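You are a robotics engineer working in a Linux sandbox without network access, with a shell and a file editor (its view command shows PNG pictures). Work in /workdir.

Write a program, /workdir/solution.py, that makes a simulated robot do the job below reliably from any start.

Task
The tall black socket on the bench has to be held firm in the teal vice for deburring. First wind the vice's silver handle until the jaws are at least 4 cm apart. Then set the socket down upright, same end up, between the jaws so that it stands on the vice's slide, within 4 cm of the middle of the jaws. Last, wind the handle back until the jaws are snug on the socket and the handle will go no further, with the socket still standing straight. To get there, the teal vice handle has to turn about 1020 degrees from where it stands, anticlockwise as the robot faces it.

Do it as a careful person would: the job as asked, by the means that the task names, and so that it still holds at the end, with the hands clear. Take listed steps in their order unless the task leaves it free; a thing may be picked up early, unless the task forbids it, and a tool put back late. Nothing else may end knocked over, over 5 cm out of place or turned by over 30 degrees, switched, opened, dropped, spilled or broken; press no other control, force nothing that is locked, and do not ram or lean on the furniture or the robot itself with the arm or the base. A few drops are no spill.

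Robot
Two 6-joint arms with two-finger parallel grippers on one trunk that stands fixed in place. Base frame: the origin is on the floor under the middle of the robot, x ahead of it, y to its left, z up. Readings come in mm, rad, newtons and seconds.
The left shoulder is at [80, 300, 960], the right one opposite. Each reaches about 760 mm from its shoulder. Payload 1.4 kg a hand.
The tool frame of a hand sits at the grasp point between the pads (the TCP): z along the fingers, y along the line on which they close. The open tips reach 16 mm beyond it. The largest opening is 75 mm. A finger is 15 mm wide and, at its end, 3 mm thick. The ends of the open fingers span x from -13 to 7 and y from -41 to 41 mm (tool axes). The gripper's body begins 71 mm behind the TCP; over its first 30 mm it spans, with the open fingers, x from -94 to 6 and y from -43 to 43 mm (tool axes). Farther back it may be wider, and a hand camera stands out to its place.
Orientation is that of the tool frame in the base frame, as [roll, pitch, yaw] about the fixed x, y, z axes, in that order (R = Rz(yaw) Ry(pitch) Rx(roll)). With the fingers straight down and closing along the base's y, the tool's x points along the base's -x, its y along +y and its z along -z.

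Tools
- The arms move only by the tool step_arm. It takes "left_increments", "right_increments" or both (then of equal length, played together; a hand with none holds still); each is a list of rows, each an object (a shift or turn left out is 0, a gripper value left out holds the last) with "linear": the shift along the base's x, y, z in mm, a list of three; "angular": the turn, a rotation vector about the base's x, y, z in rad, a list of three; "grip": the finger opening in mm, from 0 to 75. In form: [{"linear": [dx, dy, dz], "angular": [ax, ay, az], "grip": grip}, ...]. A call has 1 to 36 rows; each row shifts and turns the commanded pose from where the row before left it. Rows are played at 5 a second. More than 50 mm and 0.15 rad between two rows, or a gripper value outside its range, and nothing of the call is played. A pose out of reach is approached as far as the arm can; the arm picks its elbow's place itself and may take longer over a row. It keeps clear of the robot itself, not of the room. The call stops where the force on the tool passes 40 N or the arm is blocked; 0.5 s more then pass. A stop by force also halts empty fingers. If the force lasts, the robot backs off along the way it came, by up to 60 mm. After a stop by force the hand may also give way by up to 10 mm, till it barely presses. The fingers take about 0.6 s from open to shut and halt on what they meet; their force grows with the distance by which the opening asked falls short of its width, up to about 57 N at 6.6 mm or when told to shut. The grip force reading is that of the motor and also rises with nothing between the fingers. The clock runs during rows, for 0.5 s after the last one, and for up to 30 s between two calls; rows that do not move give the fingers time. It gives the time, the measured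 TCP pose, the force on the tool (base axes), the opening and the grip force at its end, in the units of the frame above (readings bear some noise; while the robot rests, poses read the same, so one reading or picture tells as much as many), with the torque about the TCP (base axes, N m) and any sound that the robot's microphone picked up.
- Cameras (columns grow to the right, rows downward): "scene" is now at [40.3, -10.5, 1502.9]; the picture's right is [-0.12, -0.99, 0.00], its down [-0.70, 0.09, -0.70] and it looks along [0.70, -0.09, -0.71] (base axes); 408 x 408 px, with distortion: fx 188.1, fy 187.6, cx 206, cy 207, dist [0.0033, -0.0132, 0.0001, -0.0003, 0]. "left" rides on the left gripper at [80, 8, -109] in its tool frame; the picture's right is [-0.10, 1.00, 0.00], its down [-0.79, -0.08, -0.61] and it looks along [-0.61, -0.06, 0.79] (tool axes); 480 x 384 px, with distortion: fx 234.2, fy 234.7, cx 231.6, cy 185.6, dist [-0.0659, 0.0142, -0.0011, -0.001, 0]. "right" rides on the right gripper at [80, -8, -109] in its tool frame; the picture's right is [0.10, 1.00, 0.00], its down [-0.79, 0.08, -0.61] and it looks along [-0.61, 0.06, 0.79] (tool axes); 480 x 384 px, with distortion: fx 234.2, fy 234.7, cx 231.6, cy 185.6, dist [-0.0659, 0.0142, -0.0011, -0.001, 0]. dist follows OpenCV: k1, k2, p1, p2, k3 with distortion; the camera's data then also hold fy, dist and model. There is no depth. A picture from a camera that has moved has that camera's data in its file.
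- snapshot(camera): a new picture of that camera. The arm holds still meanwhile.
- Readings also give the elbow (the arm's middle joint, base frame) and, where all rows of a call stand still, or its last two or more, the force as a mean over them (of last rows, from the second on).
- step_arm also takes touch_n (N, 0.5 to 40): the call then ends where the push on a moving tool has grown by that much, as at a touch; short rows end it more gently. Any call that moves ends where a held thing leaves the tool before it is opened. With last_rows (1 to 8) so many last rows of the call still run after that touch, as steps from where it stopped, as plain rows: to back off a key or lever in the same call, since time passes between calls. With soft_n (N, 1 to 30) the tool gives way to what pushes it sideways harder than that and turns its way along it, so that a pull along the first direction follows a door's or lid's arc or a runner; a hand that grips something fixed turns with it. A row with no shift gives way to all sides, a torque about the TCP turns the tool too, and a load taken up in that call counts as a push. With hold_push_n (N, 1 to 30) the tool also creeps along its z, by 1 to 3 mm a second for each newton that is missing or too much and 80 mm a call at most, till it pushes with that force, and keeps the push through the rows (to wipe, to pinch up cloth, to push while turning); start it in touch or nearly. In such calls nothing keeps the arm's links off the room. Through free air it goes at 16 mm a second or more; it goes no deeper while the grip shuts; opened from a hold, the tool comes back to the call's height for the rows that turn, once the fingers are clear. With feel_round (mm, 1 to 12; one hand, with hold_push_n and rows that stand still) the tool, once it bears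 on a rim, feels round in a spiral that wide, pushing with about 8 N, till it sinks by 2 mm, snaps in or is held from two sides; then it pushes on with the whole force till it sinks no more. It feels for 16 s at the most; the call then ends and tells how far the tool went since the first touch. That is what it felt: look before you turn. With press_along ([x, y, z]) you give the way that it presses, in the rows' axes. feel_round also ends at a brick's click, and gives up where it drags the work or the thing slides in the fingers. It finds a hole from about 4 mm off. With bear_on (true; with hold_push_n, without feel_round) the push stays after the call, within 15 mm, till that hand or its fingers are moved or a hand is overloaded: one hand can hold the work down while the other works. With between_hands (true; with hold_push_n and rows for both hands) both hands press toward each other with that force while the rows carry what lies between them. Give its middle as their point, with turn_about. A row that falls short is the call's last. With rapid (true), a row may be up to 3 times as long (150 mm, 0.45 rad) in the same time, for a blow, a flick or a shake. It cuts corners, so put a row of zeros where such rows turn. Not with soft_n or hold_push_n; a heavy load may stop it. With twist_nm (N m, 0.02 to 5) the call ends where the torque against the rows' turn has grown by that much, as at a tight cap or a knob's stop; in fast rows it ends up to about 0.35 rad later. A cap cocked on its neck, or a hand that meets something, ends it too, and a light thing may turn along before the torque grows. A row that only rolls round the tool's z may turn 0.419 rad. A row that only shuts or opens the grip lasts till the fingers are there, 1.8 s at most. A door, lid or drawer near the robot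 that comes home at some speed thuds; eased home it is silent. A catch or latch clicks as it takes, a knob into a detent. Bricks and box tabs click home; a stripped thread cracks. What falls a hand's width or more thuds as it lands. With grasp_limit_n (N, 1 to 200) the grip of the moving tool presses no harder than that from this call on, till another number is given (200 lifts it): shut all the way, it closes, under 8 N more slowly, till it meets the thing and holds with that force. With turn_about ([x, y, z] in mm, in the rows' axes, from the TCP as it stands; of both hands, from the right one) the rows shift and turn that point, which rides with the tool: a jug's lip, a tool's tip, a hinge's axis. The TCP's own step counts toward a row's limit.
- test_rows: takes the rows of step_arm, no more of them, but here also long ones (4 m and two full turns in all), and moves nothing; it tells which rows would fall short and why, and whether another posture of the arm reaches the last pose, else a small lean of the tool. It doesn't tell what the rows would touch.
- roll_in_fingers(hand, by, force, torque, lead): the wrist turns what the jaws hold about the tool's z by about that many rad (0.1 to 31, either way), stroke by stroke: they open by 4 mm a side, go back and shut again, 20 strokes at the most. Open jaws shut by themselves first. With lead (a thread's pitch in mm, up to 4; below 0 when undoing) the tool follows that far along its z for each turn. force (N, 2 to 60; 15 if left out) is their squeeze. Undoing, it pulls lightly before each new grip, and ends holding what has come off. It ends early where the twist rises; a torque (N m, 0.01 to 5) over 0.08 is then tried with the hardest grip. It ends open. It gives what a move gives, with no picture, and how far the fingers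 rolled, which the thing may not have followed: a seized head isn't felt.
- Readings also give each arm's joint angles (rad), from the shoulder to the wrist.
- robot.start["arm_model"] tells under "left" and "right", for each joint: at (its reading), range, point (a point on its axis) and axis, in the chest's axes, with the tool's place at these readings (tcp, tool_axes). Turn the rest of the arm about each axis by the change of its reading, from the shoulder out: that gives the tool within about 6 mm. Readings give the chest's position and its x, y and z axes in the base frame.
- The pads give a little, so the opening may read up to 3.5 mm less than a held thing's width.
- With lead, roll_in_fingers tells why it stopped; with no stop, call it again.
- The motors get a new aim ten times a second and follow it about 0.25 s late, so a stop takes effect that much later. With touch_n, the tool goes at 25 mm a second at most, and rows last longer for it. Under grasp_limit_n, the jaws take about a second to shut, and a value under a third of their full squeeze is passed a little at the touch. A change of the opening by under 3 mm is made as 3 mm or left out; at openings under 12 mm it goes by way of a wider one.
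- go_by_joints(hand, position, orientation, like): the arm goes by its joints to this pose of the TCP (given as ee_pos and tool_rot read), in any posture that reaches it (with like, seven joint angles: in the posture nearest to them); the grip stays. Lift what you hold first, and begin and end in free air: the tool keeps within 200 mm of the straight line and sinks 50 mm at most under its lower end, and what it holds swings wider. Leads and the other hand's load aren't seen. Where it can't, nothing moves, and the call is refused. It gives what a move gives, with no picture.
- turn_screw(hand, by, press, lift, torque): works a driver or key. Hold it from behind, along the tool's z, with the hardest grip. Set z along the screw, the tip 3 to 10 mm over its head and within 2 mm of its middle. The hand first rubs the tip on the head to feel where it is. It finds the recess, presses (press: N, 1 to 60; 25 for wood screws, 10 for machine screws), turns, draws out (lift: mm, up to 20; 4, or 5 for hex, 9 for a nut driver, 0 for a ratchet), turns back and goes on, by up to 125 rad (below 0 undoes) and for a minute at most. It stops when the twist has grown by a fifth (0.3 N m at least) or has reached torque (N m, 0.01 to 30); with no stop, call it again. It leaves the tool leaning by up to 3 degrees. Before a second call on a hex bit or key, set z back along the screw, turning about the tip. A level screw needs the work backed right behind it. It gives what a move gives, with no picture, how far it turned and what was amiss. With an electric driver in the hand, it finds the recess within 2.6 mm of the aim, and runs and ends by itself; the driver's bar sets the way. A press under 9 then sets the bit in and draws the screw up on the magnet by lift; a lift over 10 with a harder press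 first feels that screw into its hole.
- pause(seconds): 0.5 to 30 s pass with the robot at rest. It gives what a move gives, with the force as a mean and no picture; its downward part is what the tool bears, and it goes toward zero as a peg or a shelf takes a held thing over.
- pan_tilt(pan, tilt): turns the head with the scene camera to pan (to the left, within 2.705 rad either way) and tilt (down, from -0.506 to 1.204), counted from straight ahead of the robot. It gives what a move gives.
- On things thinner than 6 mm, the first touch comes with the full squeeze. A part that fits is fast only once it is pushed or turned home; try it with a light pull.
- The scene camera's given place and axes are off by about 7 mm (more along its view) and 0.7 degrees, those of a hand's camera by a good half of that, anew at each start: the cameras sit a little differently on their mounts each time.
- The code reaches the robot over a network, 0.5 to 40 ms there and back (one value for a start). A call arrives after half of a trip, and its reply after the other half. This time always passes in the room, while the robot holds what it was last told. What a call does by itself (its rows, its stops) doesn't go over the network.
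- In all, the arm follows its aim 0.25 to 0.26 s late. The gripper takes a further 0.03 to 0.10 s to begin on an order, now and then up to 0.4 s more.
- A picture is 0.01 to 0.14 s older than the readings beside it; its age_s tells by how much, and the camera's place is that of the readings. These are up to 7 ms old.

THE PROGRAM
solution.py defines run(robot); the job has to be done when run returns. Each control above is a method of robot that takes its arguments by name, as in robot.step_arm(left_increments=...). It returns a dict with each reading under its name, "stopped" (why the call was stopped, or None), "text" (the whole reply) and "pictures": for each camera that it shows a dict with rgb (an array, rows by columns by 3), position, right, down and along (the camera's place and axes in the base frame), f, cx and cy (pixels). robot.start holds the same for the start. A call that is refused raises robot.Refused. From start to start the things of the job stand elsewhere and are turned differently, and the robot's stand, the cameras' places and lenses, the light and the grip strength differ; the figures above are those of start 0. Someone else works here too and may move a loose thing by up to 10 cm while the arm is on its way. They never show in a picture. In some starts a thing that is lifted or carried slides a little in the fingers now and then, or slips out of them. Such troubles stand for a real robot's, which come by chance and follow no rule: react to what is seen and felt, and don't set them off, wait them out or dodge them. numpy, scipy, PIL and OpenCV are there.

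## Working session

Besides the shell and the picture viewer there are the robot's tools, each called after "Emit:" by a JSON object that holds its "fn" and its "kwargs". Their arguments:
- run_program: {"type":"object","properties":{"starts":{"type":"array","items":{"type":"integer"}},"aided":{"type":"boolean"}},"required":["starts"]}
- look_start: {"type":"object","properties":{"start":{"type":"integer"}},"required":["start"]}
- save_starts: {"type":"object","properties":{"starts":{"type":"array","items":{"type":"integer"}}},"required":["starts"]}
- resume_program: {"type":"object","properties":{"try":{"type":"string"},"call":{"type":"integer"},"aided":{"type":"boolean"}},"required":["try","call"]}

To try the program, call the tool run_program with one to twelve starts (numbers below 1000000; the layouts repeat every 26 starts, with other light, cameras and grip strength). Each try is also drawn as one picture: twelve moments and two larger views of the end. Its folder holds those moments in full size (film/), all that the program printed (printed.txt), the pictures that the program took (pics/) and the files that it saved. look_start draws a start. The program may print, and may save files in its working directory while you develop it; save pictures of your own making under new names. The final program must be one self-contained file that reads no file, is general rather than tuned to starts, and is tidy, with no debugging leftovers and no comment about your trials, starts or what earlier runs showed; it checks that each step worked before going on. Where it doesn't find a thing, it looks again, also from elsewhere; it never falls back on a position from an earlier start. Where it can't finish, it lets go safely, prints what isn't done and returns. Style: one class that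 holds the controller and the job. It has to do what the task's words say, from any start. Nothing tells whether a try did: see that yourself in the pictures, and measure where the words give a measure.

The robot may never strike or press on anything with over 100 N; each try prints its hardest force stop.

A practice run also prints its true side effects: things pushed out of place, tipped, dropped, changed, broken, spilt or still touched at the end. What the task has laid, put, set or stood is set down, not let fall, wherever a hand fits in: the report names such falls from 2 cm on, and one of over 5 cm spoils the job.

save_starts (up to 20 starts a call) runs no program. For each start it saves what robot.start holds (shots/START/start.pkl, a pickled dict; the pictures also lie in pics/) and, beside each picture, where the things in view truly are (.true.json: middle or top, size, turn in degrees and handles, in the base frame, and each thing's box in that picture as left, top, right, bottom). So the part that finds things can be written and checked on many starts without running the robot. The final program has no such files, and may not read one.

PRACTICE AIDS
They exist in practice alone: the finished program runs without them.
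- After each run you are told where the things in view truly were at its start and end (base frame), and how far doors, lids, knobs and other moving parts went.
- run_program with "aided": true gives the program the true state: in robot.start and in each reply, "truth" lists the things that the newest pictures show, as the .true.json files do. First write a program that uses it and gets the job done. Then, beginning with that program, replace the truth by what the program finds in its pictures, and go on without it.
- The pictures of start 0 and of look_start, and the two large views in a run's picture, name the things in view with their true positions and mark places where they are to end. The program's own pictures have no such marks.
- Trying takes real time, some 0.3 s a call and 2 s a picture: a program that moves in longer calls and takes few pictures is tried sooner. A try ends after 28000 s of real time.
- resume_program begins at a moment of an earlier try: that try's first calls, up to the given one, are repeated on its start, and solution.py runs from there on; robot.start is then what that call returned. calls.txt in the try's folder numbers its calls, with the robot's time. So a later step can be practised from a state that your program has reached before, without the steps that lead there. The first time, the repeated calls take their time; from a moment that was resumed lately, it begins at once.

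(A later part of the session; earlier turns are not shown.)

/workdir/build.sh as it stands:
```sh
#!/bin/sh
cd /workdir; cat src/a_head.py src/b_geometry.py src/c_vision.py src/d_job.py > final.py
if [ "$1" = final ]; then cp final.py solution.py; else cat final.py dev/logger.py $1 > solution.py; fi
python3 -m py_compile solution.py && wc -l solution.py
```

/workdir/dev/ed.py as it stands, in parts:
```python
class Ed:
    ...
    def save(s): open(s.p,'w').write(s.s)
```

Emit:
{"fn": "run_program", "kwargs": {"starts": [0,2,4,5,6,9,10,11,12,23], "aided": true}}

```text
start 0: the program ran to its end; ended at 119 s after 70 calls; force stops 0; side effects: none; picture: runs/024_start0/film.png
truly, at the start (base frame, mm): teal vice handle middle [633.0, 70.0, 915.0], turned to 1620.0 degrees (shut 0.0, open 2880.0); impact socket middle [710.0, -150.0, 877.0], turned -90.0 degrees; teal vice jaws top [729.0, 70.0, 937.0], turned -90.0 degrees; socket middle [700.0, 251.0, 859.0], turned -90.0 degrees; teal vice jaw middle [722.0, 70.0, 930.0], slid to 27.0 (shut 0.0, open 48.0)
truly, at the end (base frame, mm): teal vice handle middle [634.0, 70.0, 915.0], turned to 1616.3 degrees (shut 0.0, open 2880.0); impact socket middle [672.0, -89.0, 877.0], turned -84.0 degrees; teal vice jaw middle [722.0, 70.0, 930.0], slid to 26.9 (shut 0.0, open 48.0); socket middle [700.0, 251.0, 859.0], turned -90.0 degrees
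truly, parts that move: teal vice handle turns from 0 (shut) to 2880 (open) degrees: 1620 at the start, 1616.3 to 1620 on the way, 1616.3 at the end; teal vice jaw slides from 0 (shut) to 48 (open) mm: 27 at the start, 26.9 to 27 on the way, 26.9 at the end
fooled by [-13.6 -66.5   0. ]
RESULT 0

start 2: the program ran to its end; ended at 71 s after 40 calls; force stops 0; side effects: none; picture: runs/024_start2/film.png
truly, at the start (base frame, mm): teal vice handle middle [533.0, 70.0, 915.0], turned to 1620.0 degrees (shut 0.0, open 2880.0); impact socket middle [610.0, -150.0, 877.0], turned -90.0 degrees; teal vice jaws top [630.0, 70.0, 937.0], turned -90.0 degrees; socket middle [600.0, 251.0, 859.0], turned -90.0 degrees; teal vice jaw middle [622.0, 70.0, 930.0], slid to 27.0 (shut 0.0, open 48.0)
truly, at the end (base frame, mm): teal vice handle middle [533.0, 70.0, 915.0], turned to 1620.0 degrees (shut 0.0, open 2880.0); impact socket middle [611.0, -151.0, 877.0], turned -90.0 degrees; teal vice jaws top [630.0, 70.0, 937.0], turned -90.0 degrees; socket middle [441.0, 622.0, 949.0], turned -101.0 degrees; teal vice jaw middle [622.0, 70.0, 930.0], slid to 27.0 (shut 0.0, open 48.0); socket middle [600.0, 251.0, 859.0], turned -90.0 degrees; moving half of the red hose pliers middle [447.0, 766.0, 936.0], turned to 0.0 degrees (shut 0.0, open 30.0); hose pliers middle [463.0, 758.0, 936.0], turned -85.0 degrees
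truly, parts that move: teal vice handle turns from 0 (shut) to 2880 (open) degrees: 1620 at the start, 1620 to 1620 on the way, 1620 at the end; teal vice jaw slides from 0 (shut) to 48 (open) mm: 27 at the start, 27 to 27 on the way, 27 at the end; moving half of the red hose pliers turns from 0 (shut) to 30 (open) degrees: 0 at the start, 0 to 0 on the way, 0 at the end
fooled by [ 3.9 50.7  0. ]
RESULT 0

start 4: the program ran to its end; ended at 74 s after 42 calls; force stops 0; side effects: none; picture: runs/024_start4/film.png
truly, at the start (base frame, mm): teal vice handle middle [633.0, 20.0, 915.0], turned to 1620.0 degrees (shut 0.0, open 2880.0); impact socket middle [710.0, -200.0, 877.0], turned -90.0 degrees; teal vice jaws top [729.0, 20.0, 937.0], turned -90.0 degrees; socket middle [700.0, 201.0, 859.0], turned -90.0 degrees; teal vice jaw middle [722.0, 20.0, 930.0], slid to 27.0 (shut 0.0, open 48.0)
truly, at the end (base frame, mm): teal vice handle middle [633.0, 20.0, 915.0], turned to 1620.0 degrees (shut 0.0, open 2880.0); impact socket middle [706.0, -199.0, 877.0], turned -91.0 degrees; teal vice jaws top [729.0, 20.0, 937.0], turned -90.0 degrees; teal vice jaw middle [722.0, 20.0, 930.0], slid to 27.0 (shut 0.0, open 48.0); socket middle [541.0, 572.0, 949.0], turned -101.0 degrees
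truly, parts that move: teal vice handle turns from 0 (shut) to 2880 (open) degrees: 1620 at the start, 1620 to 1620 on the way, 1620 at the end; teal vice jaw slides from 0 (shut) to 48 (open) mm: 27 at the start, 27 to 27 on the way, 27 at the end
fooled by [ 31.7 -64.2   0. ]
RESULT 0

start 5: the program ran to its end; ended at 44 s after 25 calls; force stops 0; side effects: none; picture: runs/024_start5/film.png
truly, at the start (base frame, mm): teal vice handle middle [533.0, 170.0, 915.0], turned to 1620.0 degrees (shut 0.0, open 2880.0); impact socket middle [610.0, -50.0, 877.0], turned -90.0 degrees; socket middle [600.0, 351.0, 859.0], turned -90.0 degrees; teal vice jaw middle [622.0, 170.0, 930.0], slid to 27.0 (shut 0.0, open 48.0); socket middle [441.0, 722.0, 949.0], turned -101.0 degrees
truly, at the end (base frame, mm): teal vice handle middle [533.0, 170.0, 915.0], turned to 1620.0 degrees (shut 0.0, open 2880.0); impact socket middle [611.0, -53.0, 877.0], turned -91.0 degrees; teal vice jaw middle [622.0, 170.0, 930.0], slid to 27.0 (shut 0.0, open 48.0); socket middle [600.0, 351.0, 859.0], turned -90.0 degrees
truly, parts that move: teal vice handle turns from 0 (shut) to 2880 (open) degrees: 1620 at the start, 1620 to 1620 on the way, 1620 at the end; teal vice jaw slides from 0 (shut) to 48 (open) mm: 27 at the start, 27 to 27 on the way, 27 at the end
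fooled by [ 3.7 28.9  0. ]
RESULT 0

start 6: the program ran to its end; ended at 43 s after 25 calls; force stops 0; side effects: none; picture: runs/024_start6/film.png
truly, at the start (base frame, mm): teal vice handle middle [583.0, 20.0, 915.0], turned to 1620.0 degrees (shut 0.0, open 2880.0); impact socket middle [660.0, -200.0, 877.0], turned -90.0 degrees; teal vice jaws top [680.0, 20.0, 937.0], turned -90.0 degrees; socket middle [650.0, 201.0, 859.0], turned -90.0 degrees; teal vice jaw middle [672.0, 20.0, 930.0], slid to 27.0 (shut 0.0, open 48.0)
truly, at the end (base frame, mm): teal vice handle middle [583.0, 20.0, 915.0], turned to 1620.0 degrees (shut 0.0, open 2880.0); impact socket middle [659.0, -202.0, 877.0], turned -90.0 degrees; teal vice jaws top [680.0, 20.0, 937.0], turned -90.0 degrees; socket middle [491.0, 572.0, 949.0], turned -101.0 degrees; teal vice jaw middle [672.0, 20.0, 930.0], slid to 27.0 (shut 0.0, open 48.0); moving half of the red hose pliers middle [497.0, 716.0, 936.0], turned to 0.0 degrees (shut 0.0, open 30.0); hose pliers middle [513.0, 708.0, 936.0], turned -85.0 degrees
truly, parts that move: teal vice handle turns from 0 (shut) to 2880 (open) degrees: 1620 at the start, 1620 to 1620 on the way, 1620 at the end; teal vice jaw slides from 0 (shut) to 48 (open) mm: 27 at the start, 27 to 27 on the way, 27 at the end; moving half of the red hose pliers turns from 0 (shut) to 30 (open) degrees: 0 at the start, 0 to 0 on the way, 0 at the end
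fooled by [-12.4 -34.    0. ]
RESULT 0

start 9: the program ran to its end; ended at 42 s after 25 calls; force stops 0; side effects: none; picture: runs/024_start9/film.png
truly, at the start (base frame, mm): teal vice handle middle [533.0, 20.0, 915.0], turned to 1620.0 degrees (shut 0.0, open 2880.0); impact socket middle [610.0, -200.0, 877.0], turned -90.0 degrees; teal vice jaws top [630.0, 20.0, 937.0], turned -90.0 degrees; socket middle [600.0, 201.0, 859.0], turned -90.0 degrees; teal vice jaw middle [622.0, 20.0, 930.0], slid to 27.0 (shut 0.0, open 48.0); moving half of the red hose pliers middle [447.0, 716.0, 936.0], turned to 0.0 degrees (shut 0.0, open 30.0)
truly, at the end (base frame, mm): teal vice handle middle [533.0, 20.0, 915.0], turned to 1620.0 degrees (shut 0.0, open 2880.0); impact socket middle [609.0, -199.0, 877.0], turned -91.0 degrees; teal vice jaws top [630.0, 20.0, 937.0], turned -90.0 degrees; teal vice jaw middle [622.0, 20.0, 930.0], slid to 27.0 (shut 0.0, open 48.0); hose pliers middle [463.0, 708.0, 936.0], turned -85.0 degrees; socket middle [600.0, 201.0, 859.0], turned -90.0 degrees
truly, parts that move: teal vice handle turns from 0 (shut) to 2880 (open) degrees: 1620 at the start, 1620 to 1620 on the way, 1620 at the end; teal vice jaw slides from 0 (shut) to 48 (open) mm: 27 at the start, 27 to 27 on the way, 27 at the end; moving half of the red hose pliers turns from 0 (shut) to 30 (open) degrees: 0 at the start, 0 to 0 on the way, 0 at the end
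fooled by [ -6.7 -24.6   0. ]
RESULT 0

start 10: the program ran to its end; ended at 43 s after 25 calls; force stops 0; side effects: none; picture: runs/024_start10/film.png
truly, at the start (base frame, mm): teal vice handle middle [583.0, 70.0, 915.0], turned to 1620.0 degrees (shut 0.0, open 2880.0); impact socket middle [660.0, -150.0, 877.0], turned -90.0 degrees; teal vice jaws top [680.0, 70.0, 937.0], turned -90.0 degrees; socket middle [650.0, 251.0, 859.0], turned -90.0 degrees; teal vice jaw middle [672.0, 70.0, 930.0], slid to 27.0 (shut 0.0, open 48.0)
truly, at the end (base frame, mm): teal vice handle middle [583.0, 70.0, 915.0], turned to 1620.0 degrees (shut 0.0, open 2880.0); impact socket middle [659.0, -146.0, 877.0], turned -90.0 degrees; teal vice jaws top [680.0, 70.0, 937.0], turned -90.0 degrees; teal vice jaw middle [672.0, 70.0, 930.0], slid to 27.0 (shut 0.0, open 48.0); socket middle [491.0, 622.0, 949.0], turned -101.0 degrees
truly, parts that move: teal vice handle turns from 0 (shut) to 2880 (open) degrees: 1620 at the start, 1620 to 1620 on the way, 1620 at the end; teal vice jaw slides from 0 (shut) to 48 (open) mm: 27 at the start, 27 to 27 on the way, 27 at the end
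fooled by [39.6  3.9  0. ]
RESULT 0

start 11: the program ran to its end; ended at 83 s after 47 calls; force stops 0; side effects: none; picture: runs/024_start11/film.png
truly, at the start (base frame, mm): teal vice handle middle [533.0, 120.0, 915.0], turned to 1620.0 degrees (shut 0.0, open 2880.0); impact socket middle [610.0, -100.0, 877.0], turned -90.0 degrees; socket middle [600.0, 301.0, 859.0], turned -90.0 degrees; teal vice jaw middle [622.0, 120.0, 930.0], slid to 27.0 (shut 0.0, open 48.0)
truly, at the end (base frame, mm): teal vice handle middle [533.0, 120.0, 915.0], turned to 1619.8 degrees (shut 0.0, open 2880.0); impact socket middle [608.0, -99.0, 877.0], turned -90.0 degrees; teal vice jaw middle [622.0, 120.0, 930.0], slid to 27.0 (shut 0.0, open 48.0); socket middle [600.0, 301.0, 859.0], turned -90.0 degrees
truly, parts that move: teal vice handle turns from 0 (shut) to 2880 (open) degrees: 1620 at the start, 1619.8 to 1620 on the way, 1619.8 at the end; teal vice jaw slides from 0 (shut) to 48 (open) mm: 27 at the start, 27 to 27 on the way, 27 at the end
fooled by [19.7 68.2  0. ]
RESULT 0

start 12: the program ran to its end; ended at 82 s after 42 calls; force stops 0; side effects: none; picture: runs/024_start12/film.png
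truly, at the start (base frame, mm): teal vice handle middle [583.0, 120.0, 915.0], turned to 1620.0 degrees (shut 0.0, open 2880.0); impact socket middle [660.0, -100.0, 877.0], turned -90.0 degrees; socket middle [650.0, 301.0, 859.0], turned -90.0 degrees; teal vice jaw middle [672.0, 120.0, 930.0], slid to 27.0 (shut 0.0, open 48.0)
truly, at the end (base frame, mm): teal vice handle middle [583.0, 120.0, 915.0], turned to 1620.0 degrees (shut 0.0, open 2880.0); impact socket middle [661.0, -99.0, 877.0], turned -90.0 degrees; teal vice jaw middle [672.0, 120.0, 930.0], slid to 27.0 (shut 0.0, open 48.0); socket middle [650.0, 301.0, 859.0], turned -90.0 degrees
truly, parts that move: teal vice handle turns from 0 (shut) to 2880 (open) degrees: 1620 at the start, 1620 to 1620 on the way, 1620 at the end; teal vice jaw slides from 0 (shut) to 48 (open) mm: 27 at the start, 27 to 27 on the way, 27 at the end
fooled by [33.  55.4  0. ]
RESULT 0

start 23: the program ran to its end; ended at 42 s after 25 calls; force stops 0; side effects: none; picture: runs/024_start23/film.png
truly, at the start (base frame, mm): teal vice handle middle [583.0, -30.0, 915.0], turned to 1620.0 degrees (shut 0.0, open 2880.0); impact socket middle [660.0, -250.0, 877.0], turned -90.0 degrees; teal vice jaws top [680.0, -30.0, 937.0], turned -90.0 degrees; socket middle [650.0, 151.0, 859.0], turned -90.0 degrees; teal vice jaw middle [672.0, -30.0, 930.0], slid to 27.0 (shut 0.0, open 48.0)
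truly, at the end (base frame, mm): teal vice handle middle [583.0, -30.0, 915.0], turned to 1620.0 degrees (shut 0.0, open 2880.0); impact socket middle [661.0, -251.0, 877.0], turned -91.0 degrees; teal vice jaws top [680.0, -30.0, 937.0], turned -90.0 degrees; socket middle [491.0, 522.0, 949.0], turned -101.0 degrees; teal vice jaw middle [672.0, -30.0, 930.0], slid to 27.0 (shut 0.0, open 48.0); moving half of the red hose pliers middle [497.0, 666.0, 936.0], turned to 0.0 degrees (shut 0.0, open 30.0); hose pliers middle [513.0, 658.0, 936.0], turned -85.0 degrees
truly, parts that move: teal vice handle turns from 0 (shut) to 2880 (open) degrees: 1620 at the start, 1620 to 1620 on the way, 1620 at the end; teal vice jaw slides from 0 (shut) to 48 (open) mm: 27 at the start, 27 to 27 on the way, 27 at the end; moving half of the red hose pliers turns from 0 (shut) to 30 (open) degrees: 0 at the start, 0 to 0 on the way, 0 at the end
fooled by [-20.   21.8   0. ]
RESULT 0
```

```bash
cd /workdir && ./build.sh final && cmp solution.py final.py
```

```text
1323 solution.py
```

Emit:
{"fn": "run_program", "kwargs": {"starts": [104,105,106,107,108,109,110,111,112,113,114,115]}}

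```text
start 104: the program ran to its end; ended at 436 s after 236 calls; force stops 0; side effects: none; picture: runs/025_start104/film.png
truly, at the start (base frame, mm): teal vice handle middle [633.0, 70.0, 915.0], turned to 1620.0 degrees (shut 0.0, open 2880.0); impact socket middle [710.0, -150.0, 877.0], turned -90.0 degrees; teal vice jaws top [729.0, 70.0, 937.0], turned -90.0 degrees; socket middle [700.0, 251.0, 859.0], turned -90.0 degrees; teal vice jaw middle [722.0, 70.0, 930.0], slid to 27.0 (shut 0.0, open 48.0)
truly, at the end (base frame, mm): teal vice handle middle [628.0, 70.0, 915.0], turned to 1924.9 degrees (shut 0.0, open 2880.0); impact socket middle [725.0, 72.0, 974.0], turned -75.0 degrees; socket middle [541.0, 622.0, 949.0], turned -101.0 degrees
truly, parts that move: teal vice handle turns from 0 (shut) to 2880 (open) degrees: 1620 at the start, 1618.4 to 2792.9 on the way, 1924.9 at the end; teal vice jaw slides from 0 (shut) to 48 (open) mm: 27 at the start, 27 to 46.5 on the way, 32.1 at the end
The socket stands clamped in the vice.

start 105: the program ran to its end; ended at 419 s after 224 calls; force stops 0; side effects: none; picture: runs/025_start105/film.png
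truly, at the start (base frame, mm): teal vice handle middle [633.0, 70.0, 915.0], turned to 1620.0 degrees (shut 0.0, open 2880.0); impact socket middle [710.0, -150.0, 877.0], turned -90.0 degrees; socket middle [700.0, 251.0, 859.0], turned -90.0 degrees; teal vice jaw middle [722.0, 70.0, 930.0], slid to 27.0 (shut 0.0, open 48.0)
truly, at the end (base frame, mm): teal vice handle middle [628.0, 70.0, 915.0], turned to 1925.9 degrees (shut 0.0, open 2880.0); impact socket middle [725.0, 74.0, 974.0], turned -75.0 degrees; socket middle [541.0, 622.0, 949.0], turned -101.0 degrees
truly, parts that move: teal vice handle turns from 0 (shut) to 2880 (open) degrees: 1620 at the start, 1616.9 to 2790.3 on the way, 1925.9 at the end; teal vice jaw slides from 0 (shut) to 48 (open) mm: 27 at the start, 26.9 to 46.5 on the way, 32.1 at the end
The socket stands clamped in the vice.

start 106: the program ran to its end; ended at 371 s after 197 calls; force stops 0; side effects: none; picture: runs/025_start106/film.png
truly, at the start (base frame, mm): teal vice handle middle [533.0, 70.0, 915.0], turned to 1620.0 degrees (shut 0.0, open 2880.0); impact socket middle [610.0, -150.0, 877.0], turned -90.0 degrees; teal vice jaws top [630.0, 70.0, 937.0], turned -90.0 degrees; socket middle [600.0, 251.0, 859.0], turned -90.0 degrees; teal vice jaw middle [622.0, 70.0, 930.0], slid to 27.0 (shut 0.0, open 48.0)
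truly, at the end (base frame, mm): teal vice handle middle [528.0, 70.0, 915.0], turned to 1926.0 degrees (shut 0.0, open 2880.0); impact socket middle [625.0, 70.0, 974.0], turned -75.0 degrees; teal vice jaws top [630.0, 70.0, 937.0], turned -90.0 degrees; socket middle [600.0, 251.0, 859.0], turned -90.0 degrees
truly, parts that move: teal vice handle turns from 0 (shut) to 2880 (open) degrees: 1620 at the start, 1620 to 2791.5 on the way, 1926 at the end; teal vice jaw slides from 0 (shut) to 48 (open) mm: 27 at the start, 27 to 46.5 on the way, 32.1 at the end
The socket stands clamped in the vice.

start 107: the program ran to its end; ended at 377 s after 203 calls; force stops 0; side effects: none; picture: runs/025_start107/film.png
truly, at the start (base frame, mm): teal vice handle middle [533.0, 20.0, 915.0], turned to 1620.0 degrees (shut 0.0, open 2880.0); impact socket middle [610.0, -200.0, 877.0], turned -90.0 degrees; teal vice jaws top [630.0, 20.0, 937.0], turned -90.0 degrees; socket middle [600.0, 201.0, 859.0], turned -90.0 degrees; teal vice jaw middle [622.0, 20.0, 930.0], slid to 27.0 (shut 0.0, open 48.0)
truly, at the end (base frame, mm): teal vice handle middle [528.0, 20.0, 915.0], turned to 1925.9 degrees (shut 0.0, open 2880.0); impact socket middle [625.0, 20.0, 974.0], turned -75.0 degrees; teal vice jaws top [630.0, 20.0, 937.0], turned -90.0 degrees; moving half of the red hose pliers middle [447.0, 716.0, 936.0], turned to 0.0 degrees (shut 0.0, open 30.0); hose pliers middle [463.0, 708.0, 936.0], turned -85.0 degrees; socket middle [600.0, 201.0, 859.0], turned -90.0 degrees
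truly, parts that move: teal vice handle turns from 0 (shut) to 2880 (open) degrees: 1620 at the start, 1616.5 to 2789.4 on the way, 1925.9 at the end; teal vice jaw slides from 0 (shut) to 48 (open) mm: 27 at the start, 26.9 to 46.5 on the way, 32.1 at the end; moving half of the red hose pliers turns from 0 (shut) to 30 (open) degrees: 0 at the start, 0 to 0 on the way, 0 at the end
The socket stands clamped in the vice.

start 108: the program ran to its end; ended at 384 s after 207 calls; force stops 0; side effects: none; picture: runs/025_start108/film.png
truly, at the start (base frame, mm): teal vice handle middle [633.0, 20.0, 915.0], turned to 1620.0 degrees (shut 0.0, open 2880.0); impact socket middle [710.0, -200.0, 877.0], turned -90.0 degrees; teal vice jaws top [729.0, 20.0, 937.0], turned -90.0 degrees; socket middle [700.0, 201.0, 859.0], turned -90.0 degrees; teal vice jaw middle [722.0, 20.0, 930.0], slid to 27.0 (shut 0.0, open 48.0)
truly, at the end (base frame, mm): teal vice handle middle [628.0, 20.0, 915.0], turned to 1925.8 degrees (shut 0.0, open 2880.0); impact socket middle [725.0, 19.0, 974.0], turned -75.0 degrees; teal vice jaws top [729.0, 20.0, 937.0], turned -90.0 degrees; socket middle [541.0, 572.0, 949.0], turned -101.0 degrees
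truly, parts that move: teal vice handle turns from 0 (shut) to 2880 (open) degrees: 1620 at the start, 1618.3 to 2791.2 on the way, 1925.8 at the end; teal vice jaw slides from 0 (shut) to 48 (open) mm: 27 at the start, 27 to 46.5 on the way, 32.1 at the end
The socket stands clamped in the vice.

start 109: the program ran to its end; ended at 406 s after 221 calls; force stops 0; side effects: none; picture: runs/025_start109/film.png
truly, at the start (base frame, mm): teal vice handle middle [533.0, 170.0, 915.0], turned to 1620.0 degrees (shut 0.0, open 2880.0); impact socket middle [610.0, -50.0, 877.0], turned -90.0 degrees; socket middle [600.0, 351.0, 859.0], turned -90.0 degrees; teal vice jaw middle [622.0, 170.0, 930.0], slid to 27.0 (shut 0.0, open 48.0); socket middle [441.0, 722.0, 949.0], turned -101.0 degrees
truly, at the end (base frame, mm): teal vice handle middle [528.0, 170.0, 915.0], turned to 1925.7 degrees (shut 0.0, open 2880.0); impact socket middle [625.0, 167.0, 974.0], turned -75.0 degrees; socket middle [600.0, 351.0, 859.0], turned -90.0 degrees
truly, parts that move: teal vice handle turns from 0 (shut) to 2880 (open) degrees: 1620 at the start, 1617.7 to 2788.8 on the way, 1925.7 at the end; teal vice jaw slides from 0 (shut) to 48 (open) mm: 27 at the start, 27 to 46.5 on the way, 32.1 at the end
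The socket stands clamped in the vice.

start 110: the program ran to its end; ended at 388 s after 213 calls; force stops 0; side effects: none; picture: runs/025_start110/film.png
truly, at the start (base frame, mm): teal vice handle middle [583.0, 20.0, 915.0], turned to 1620.0 degrees (shut 0.0, open 2880.0); impact socket middle [660.0, -200.0, 877.0], turned -90.0 degrees; teal vice jaws top [680.0, 20.0, 937.0], turned -90.0 degrees; socket middle [650.0, 201.0, 859.0], turned -90.0 degrees; teal vice jaw middle [672.0, 20.0, 930.0], slid to 27.0 (shut 0.0, open 48.0)
truly, at the end (base frame, mm): teal vice handle middle [578.0, 20.0, 915.0], turned to 1926.1 degrees (shut 0.0, open 2880.0); impact socket middle [675.0, 19.0, 974.0], turned -75.0 degrees; teal vice jaws top [680.0, 20.0, 937.0], turned -90.0 degrees; socket middle [491.0, 572.0, 949.0], turned -101.0 degrees; moving half of the red hose pliers middle [497.0, 716.0, 936.0], turned to 0.0 degrees (shut 0.0, open 30.0); hose pliers middle [513.0, 708.0, 936.0], turned -85.0 degrees
truly, parts that move: teal vice handle turns from 0 (shut) to 2880 (open) degrees: 1620 at the start, 1617.6 to 2791.3 on the way, 1926.1 at the end; teal vice jaw slides from 0 (shut) to 48 (open) mm: 27 at the start, 27 to 46.5 on the way, 32.1 at the end; moving half of the red hose pliers turns from 0 (shut) to 30 (open) degrees: 0 at the start, 0 to 0 on the way, 0 at the end
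The socket stands clamped in the vice.

start 111: the program ran to its end; ended at 375 s after 204 calls; force stops 0; side effects: none; picture: runs/025_start111/film.png
truly, at the start (base frame, mm): teal vice handle middle [533.0, 70.0, 915.0], turned to 1620.0 degrees (shut 0.0, open 2880.0); impact socket middle [610.0, -150.0, 877.0], turned -90.0 degrees; teal vice jaws top [630.0, 70.0, 937.0], turned -90.0 degrees; socket middle [600.0, 251.0, 859.0], turned -90.0 degrees; teal vice jaw middle [622.0, 70.0, 930.0], slid to 27.0 (shut 0.0, open 48.0)
truly, at the end (base frame, mm): teal vice handle middle [528.0, 70.0, 915.0], turned to 1925.7 degrees (shut 0.0, open 2880.0); impact socket middle [625.0, 68.0, 974.0], turned -75.0 degrees; teal vice jaws top [630.0, 70.0, 937.0], turned -90.0 degrees; socket middle [441.0, 622.0, 949.0], turned -101.0 degrees; socket middle [600.0, 251.0, 859.0], turned -90.0 degrees; moving half of the red hose pliers middle [447.0, 766.0, 936.0], turned to 0.0 degrees (shut 0.0, open 30.0); hose pliers middle [463.0, 758.0, 936.0], turned -85.0 degrees
truly, parts that move: teal vice handle turns from 0 (shut) to 2880 (open) degrees: 1620 at the start, 1620 to 2791.2 on the way, 1925.7 at the end; teal vice jaw slides from 0 (shut) to 48 (open) mm: 27 at the start, 27 to 46.5 on the way, 32.1 at the end; moving half of the red hose pliers turns from 0 (shut) to 30 (open) degrees: 0 at the start, 0 to 0 on the way, 0 at the end
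The socket stands clamped in the vice.

start 112: the program ran to its end; ended at 371 s after 195 calls; force stops 0; side effects: none; picture: runs/025_start112/film.png
truly, at the start (base frame, mm): teal vice handle middle [633.0, 20.0, 915.0], turned to 1620.0 degrees (shut 0.0, open 2880.0); impact socket middle [710.0, -200.0, 877.0], turned -90.0 degrees; teal vice jaws top [729.0, 20.0, 937.0], turned -90.0 degrees; socket middle [700.0, 201.0, 859.0], turned -90.0 degrees; teal vice jaw middle [722.0, 20.0, 930.0], slid to 27.0 (shut 0.0, open 48.0)
truly, at the end (base frame, mm): teal vice handle middle [628.0, 20.0, 915.0], turned to 1926.0 degrees (shut 0.0, open 2880.0); impact socket middle [725.0, 21.0, 974.0], turned -75.0 degrees; socket middle [541.0, 572.0, 949.0], turned -101.0 degrees
truly, parts that move: teal vice handle turns from 0 (shut) to 2880 (open) degrees: 1620 at the start, 1617.5 to 2789.6 on the way, 1926 at the end; teal vice jaw slides from 0 (shut) to 48 (open) mm: 27 at the start, 27 to 46.5 on the way, 32.1 at the end
The socket stands clamped in the vice.

start 113: the program ran to its end; ended at 378 s after 208 calls; force stops 0; side effects: none; picture: runs/025_start113/film.png
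truly, at the start (base frame, mm): teal vice handle middle [533.0, 20.0, 915.0], turned to 1620.0 degrees (shut 0.0, open 2880.0); impact socket middle [610.0, -200.0, 877.0], turned -90.0 degrees; teal vice jaws top [630.0, 20.0, 937.0], turned -90.0 degrees; socket middle [600.0, 201.0, 859.0], turned -90.0 degrees; teal vice jaw middle [622.0, 20.0, 930.0], slid to 27.0 (shut 0.0, open 48.0)
truly, at the end (base frame, mm): teal vice handle middle [528.0, 20.0, 915.0], turned to 1925.8 degrees (shut 0.0, open 2880.0); impact socket middle [625.0, 22.0, 974.0], turned -75.0 degrees; teal vice jaws top [630.0, 20.0, 937.0], turned -90.0 degrees; moving half of the red hose pliers middle [447.0, 716.0, 936.0], turned to 0.0 degrees (shut 0.0, open 30.0); hose pliers middle [463.0, 708.0, 936.0], turned -85.0 degrees
truly, parts that move: teal vice handle turns from 0 (shut) to 2880 (open) degrees: 1620 at the start, 1615.8 to 2788.7 on the way, 1925.8 at the end; teal vice jaw slides from 0 (shut) to 48 (open) mm: 27 at the start, 26.9 to 46.5 on the way, 32.1 at the end; moving half of the red hose pliers turns from 0 (shut) to 30 (open) degrees: 0 at the start, 0 to 0 on the way, 0 at the end
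The socket stands clamped in the vice.

start 114: the program ran to its end; ended at 417 s after 226 calls; force stops 0; side effects: none; picture: runs/025_start114/film.png
truly, at the start (base frame, mm): teal vice handle middle [583.0, 70.0, 915.0], turned to 1620.0 degrees (shut 0.0, open 2880.0); impact socket middle [660.0, -150.0, 877.0], turned -90.0 degrees; socket middle [650.0, 251.0, 859.0], turned -90.0 degrees; teal vice jaw middle [672.0, 70.0, 930.0], slid to 27.0 (shut 0.0, open 48.0)
truly, at the end (base frame, mm): teal vice handle middle [578.0, 70.0, 915.0], turned to 1925.2 degrees (shut 0.0, open 2880.0); impact socket middle [675.0, 69.0, 974.0], turned -75.0 degrees; socket middle [491.0, 622.0, 949.0], turned -101.0 degrees
truly, parts that move: teal vice handle turns from 0 (shut) to 2880 (open) degrees: 1620 at the start, 1616.8 to 2790.8 on the way, 1925.2 at the end; teal vice jaw slides from 0 (shut) to 48 (open) mm: 27 at the start, 26.9 to 46.5 on the way, 32.1 at the end
The socket stands clamped in the vice.

start 115: the program ran to its end; ended at 386 s after 202 calls; force stops 0; side effects: none; picture: runs/025_start115/film.png
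truly, at the start (base frame, mm): teal vice handle middle [533.0, 120.0, 915.0], turned to 1620.0 degrees (shut 0.0, open 2880.0); impact socket middle [610.0, -100.0, 877.0], turned -90.0 degrees; socket middle [600.0, 301.0, 859.0], turned -90.0 degrees; teal vice jaw middle [622.0, 120.0, 930.0], slid to 27.0 (shut 0.0, open 48.0)
truly, at the end (base frame, mm): teal vice handle middle [528.0, 120.0, 915.0], turned to 1925.3 degrees (shut 0.0, open 2880.0); impact socket middle [625.0, 121.0, 974.0], turned -75.0 degrees; socket middle [441.0, 672.0, 949.0], turned -101.0 degrees; socket middle [600.0, 301.0, 859.0], turned -90.0 degrees
truly, parts that move: teal vice handle turns from 0 (shut) to 2880 (open) degrees: 1620 at the start, 1620 to 2791.4 on the way, 1925.3 at the end; teal vice jaw slides from 0 (shut) to 48 (open) mm: 27 at the start, 27 to 46.5 on the way, 32.1 at the end
The socket stands clamped in the vice.
```

```bash
cd /workdir && cmp solution.py runs/025_start104/solution.py && echo same; ls runs/025_start104 runs/025_start104/film; head -5 runs/025_start109/calls.txt | cut -c1-250; for d in runs/025_start*; do echo "$d calls $(wc -l < $d/calls.txt) scene $(ls $d/pics | grep -c 'scene.png') flagged: $(grep -i -c 'stopp\|left the\|thud\|blocked\|refus' $d/calls.txt)"; done
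```

```text
same
runs/025_start104:
calls.txt
film
film.png
pics
printed.txt
solution.py

runs/025_start104/film:
00_0s.png
01_27s.png
02_49s.png
03_82s.png
04_112s.png
05_135s.png
06_171s.png
07_193s.png
08_236s.png
09_298s.png
10_363s.png
11_436s.png
1 4.5 s step_arm
2 8.2 s step_arm
3 8.3 s snapshot
4 10.5 s step_arm
5 14.2 s step_arm
runs/025_start104 calls 236 scene 3 flagged: 0
runs/025_start105 calls 224 scene 3 flagged: 0
runs/025_start106 calls 197 scene 2 flagged: 0
runs/025_start107 calls 203 scene 2 flagged: 0
runs/025_start108 calls 207 scene 2 flagged: 0
runs/025_start109 calls 221 scene 2 flagged: 0
runs/025_start110 calls 213 scene 2 flagged: 0
runs/025_start111 calls 204 scene 2 flagged: 0
runs/025_start112 calls 195 scene 2 flagged: 0
runs/025_start113 calls 208 scene 2 flagged: 0
runs/025_start114 calls 226 scene 3 flagged: 0
runs/025_start115 calls 202 scene 2 flagged: 0
```

View /workdir/runs/025_start114/film.png

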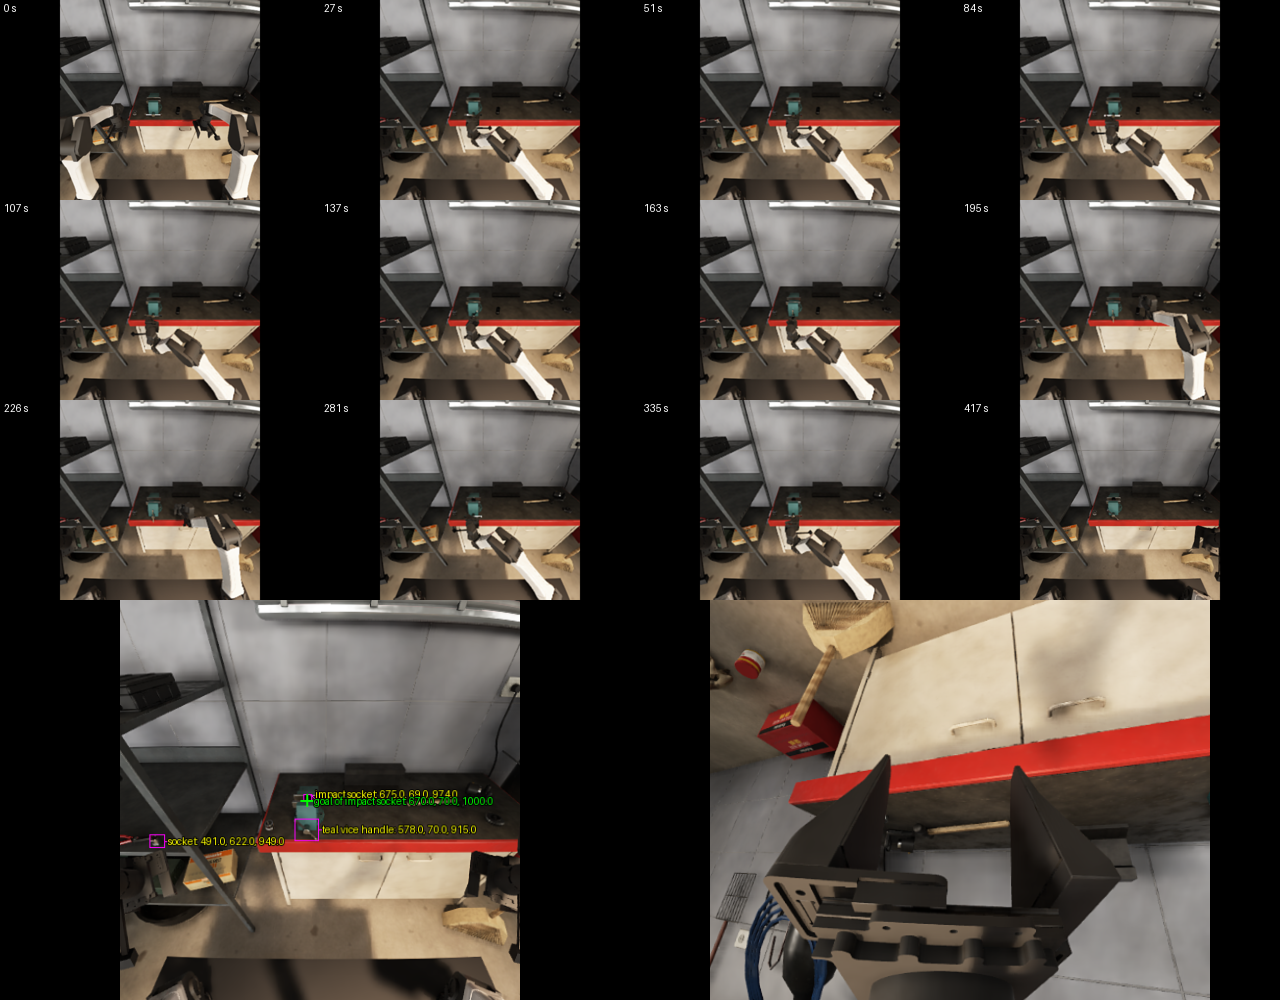

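```bash
cd /workdir && ls runs/025_start114/pics | grep png | tr '\n' ' '; echo; python3 - <<'E'
from PIL import Image, ImageDraw
import glob,os
def sheet(items,out,cols,size):
    rows=(len(items)+cols-1)//cols
    S=Image.new('RGB',(cols*size[0],rows*size[1]))
    for i,(lab,im) in enumerate(items):
        im=im.convert('RGB').resize(size); im=im.point(lambda v:int(255*(v/255)**0.7)); ImageDraw.Draw(im).text((4,4),lab,fill=(255,255,0)); S.paste(im,((i%cols)*size[0],(i//cols)*size[1]))
    S.save(out)
items=[]
for d in sorted(glob.glob('runs/025_start*')):
    p=sorted(glob.glob(d+'/pics/*right.png'))[-1]
    items.append((d[-3:],Image.open(p).rotate(180).crop((110,110,390,384))))
sheet(items,'m1.png',4,(300,294))
ps=sorted(glob.glob('runs/025_start114/pics/*.png'))
sc=[i for i,p in enumerate(ps) if 'scene' in p]
items=[(os.path.basename(p),Image.open(p).rotate(0 if 'scene' in p else 180)) for p in ps[sc[1]:sc[2]+5]]
sheet(items,'m2.png',4,(320,256))
E
```

```text
000_left.png 000_right.png 000_scene.png 004_right.png 008_right.png 023_right.png 037_right.png 051_right.png 065_right.png 079_right.png 093_right.png 105_right.png 108_scene.png 110_right.png 112_right.png 115_right.png 117_right.png 119_right.png 127_scene.png 129_right.png 131_right.png 135_right.png 138_right.png 140_right.png 142_right.png 145_right.png 147_right.png 153_right.png 156_right.png 158_right.png 160_right.png 162_right.png 171_right.png 173_right.png 177_right.png 188_right.png 200_right.png 213_right.png 225_right.png 239_right.png 260_right.png 
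```

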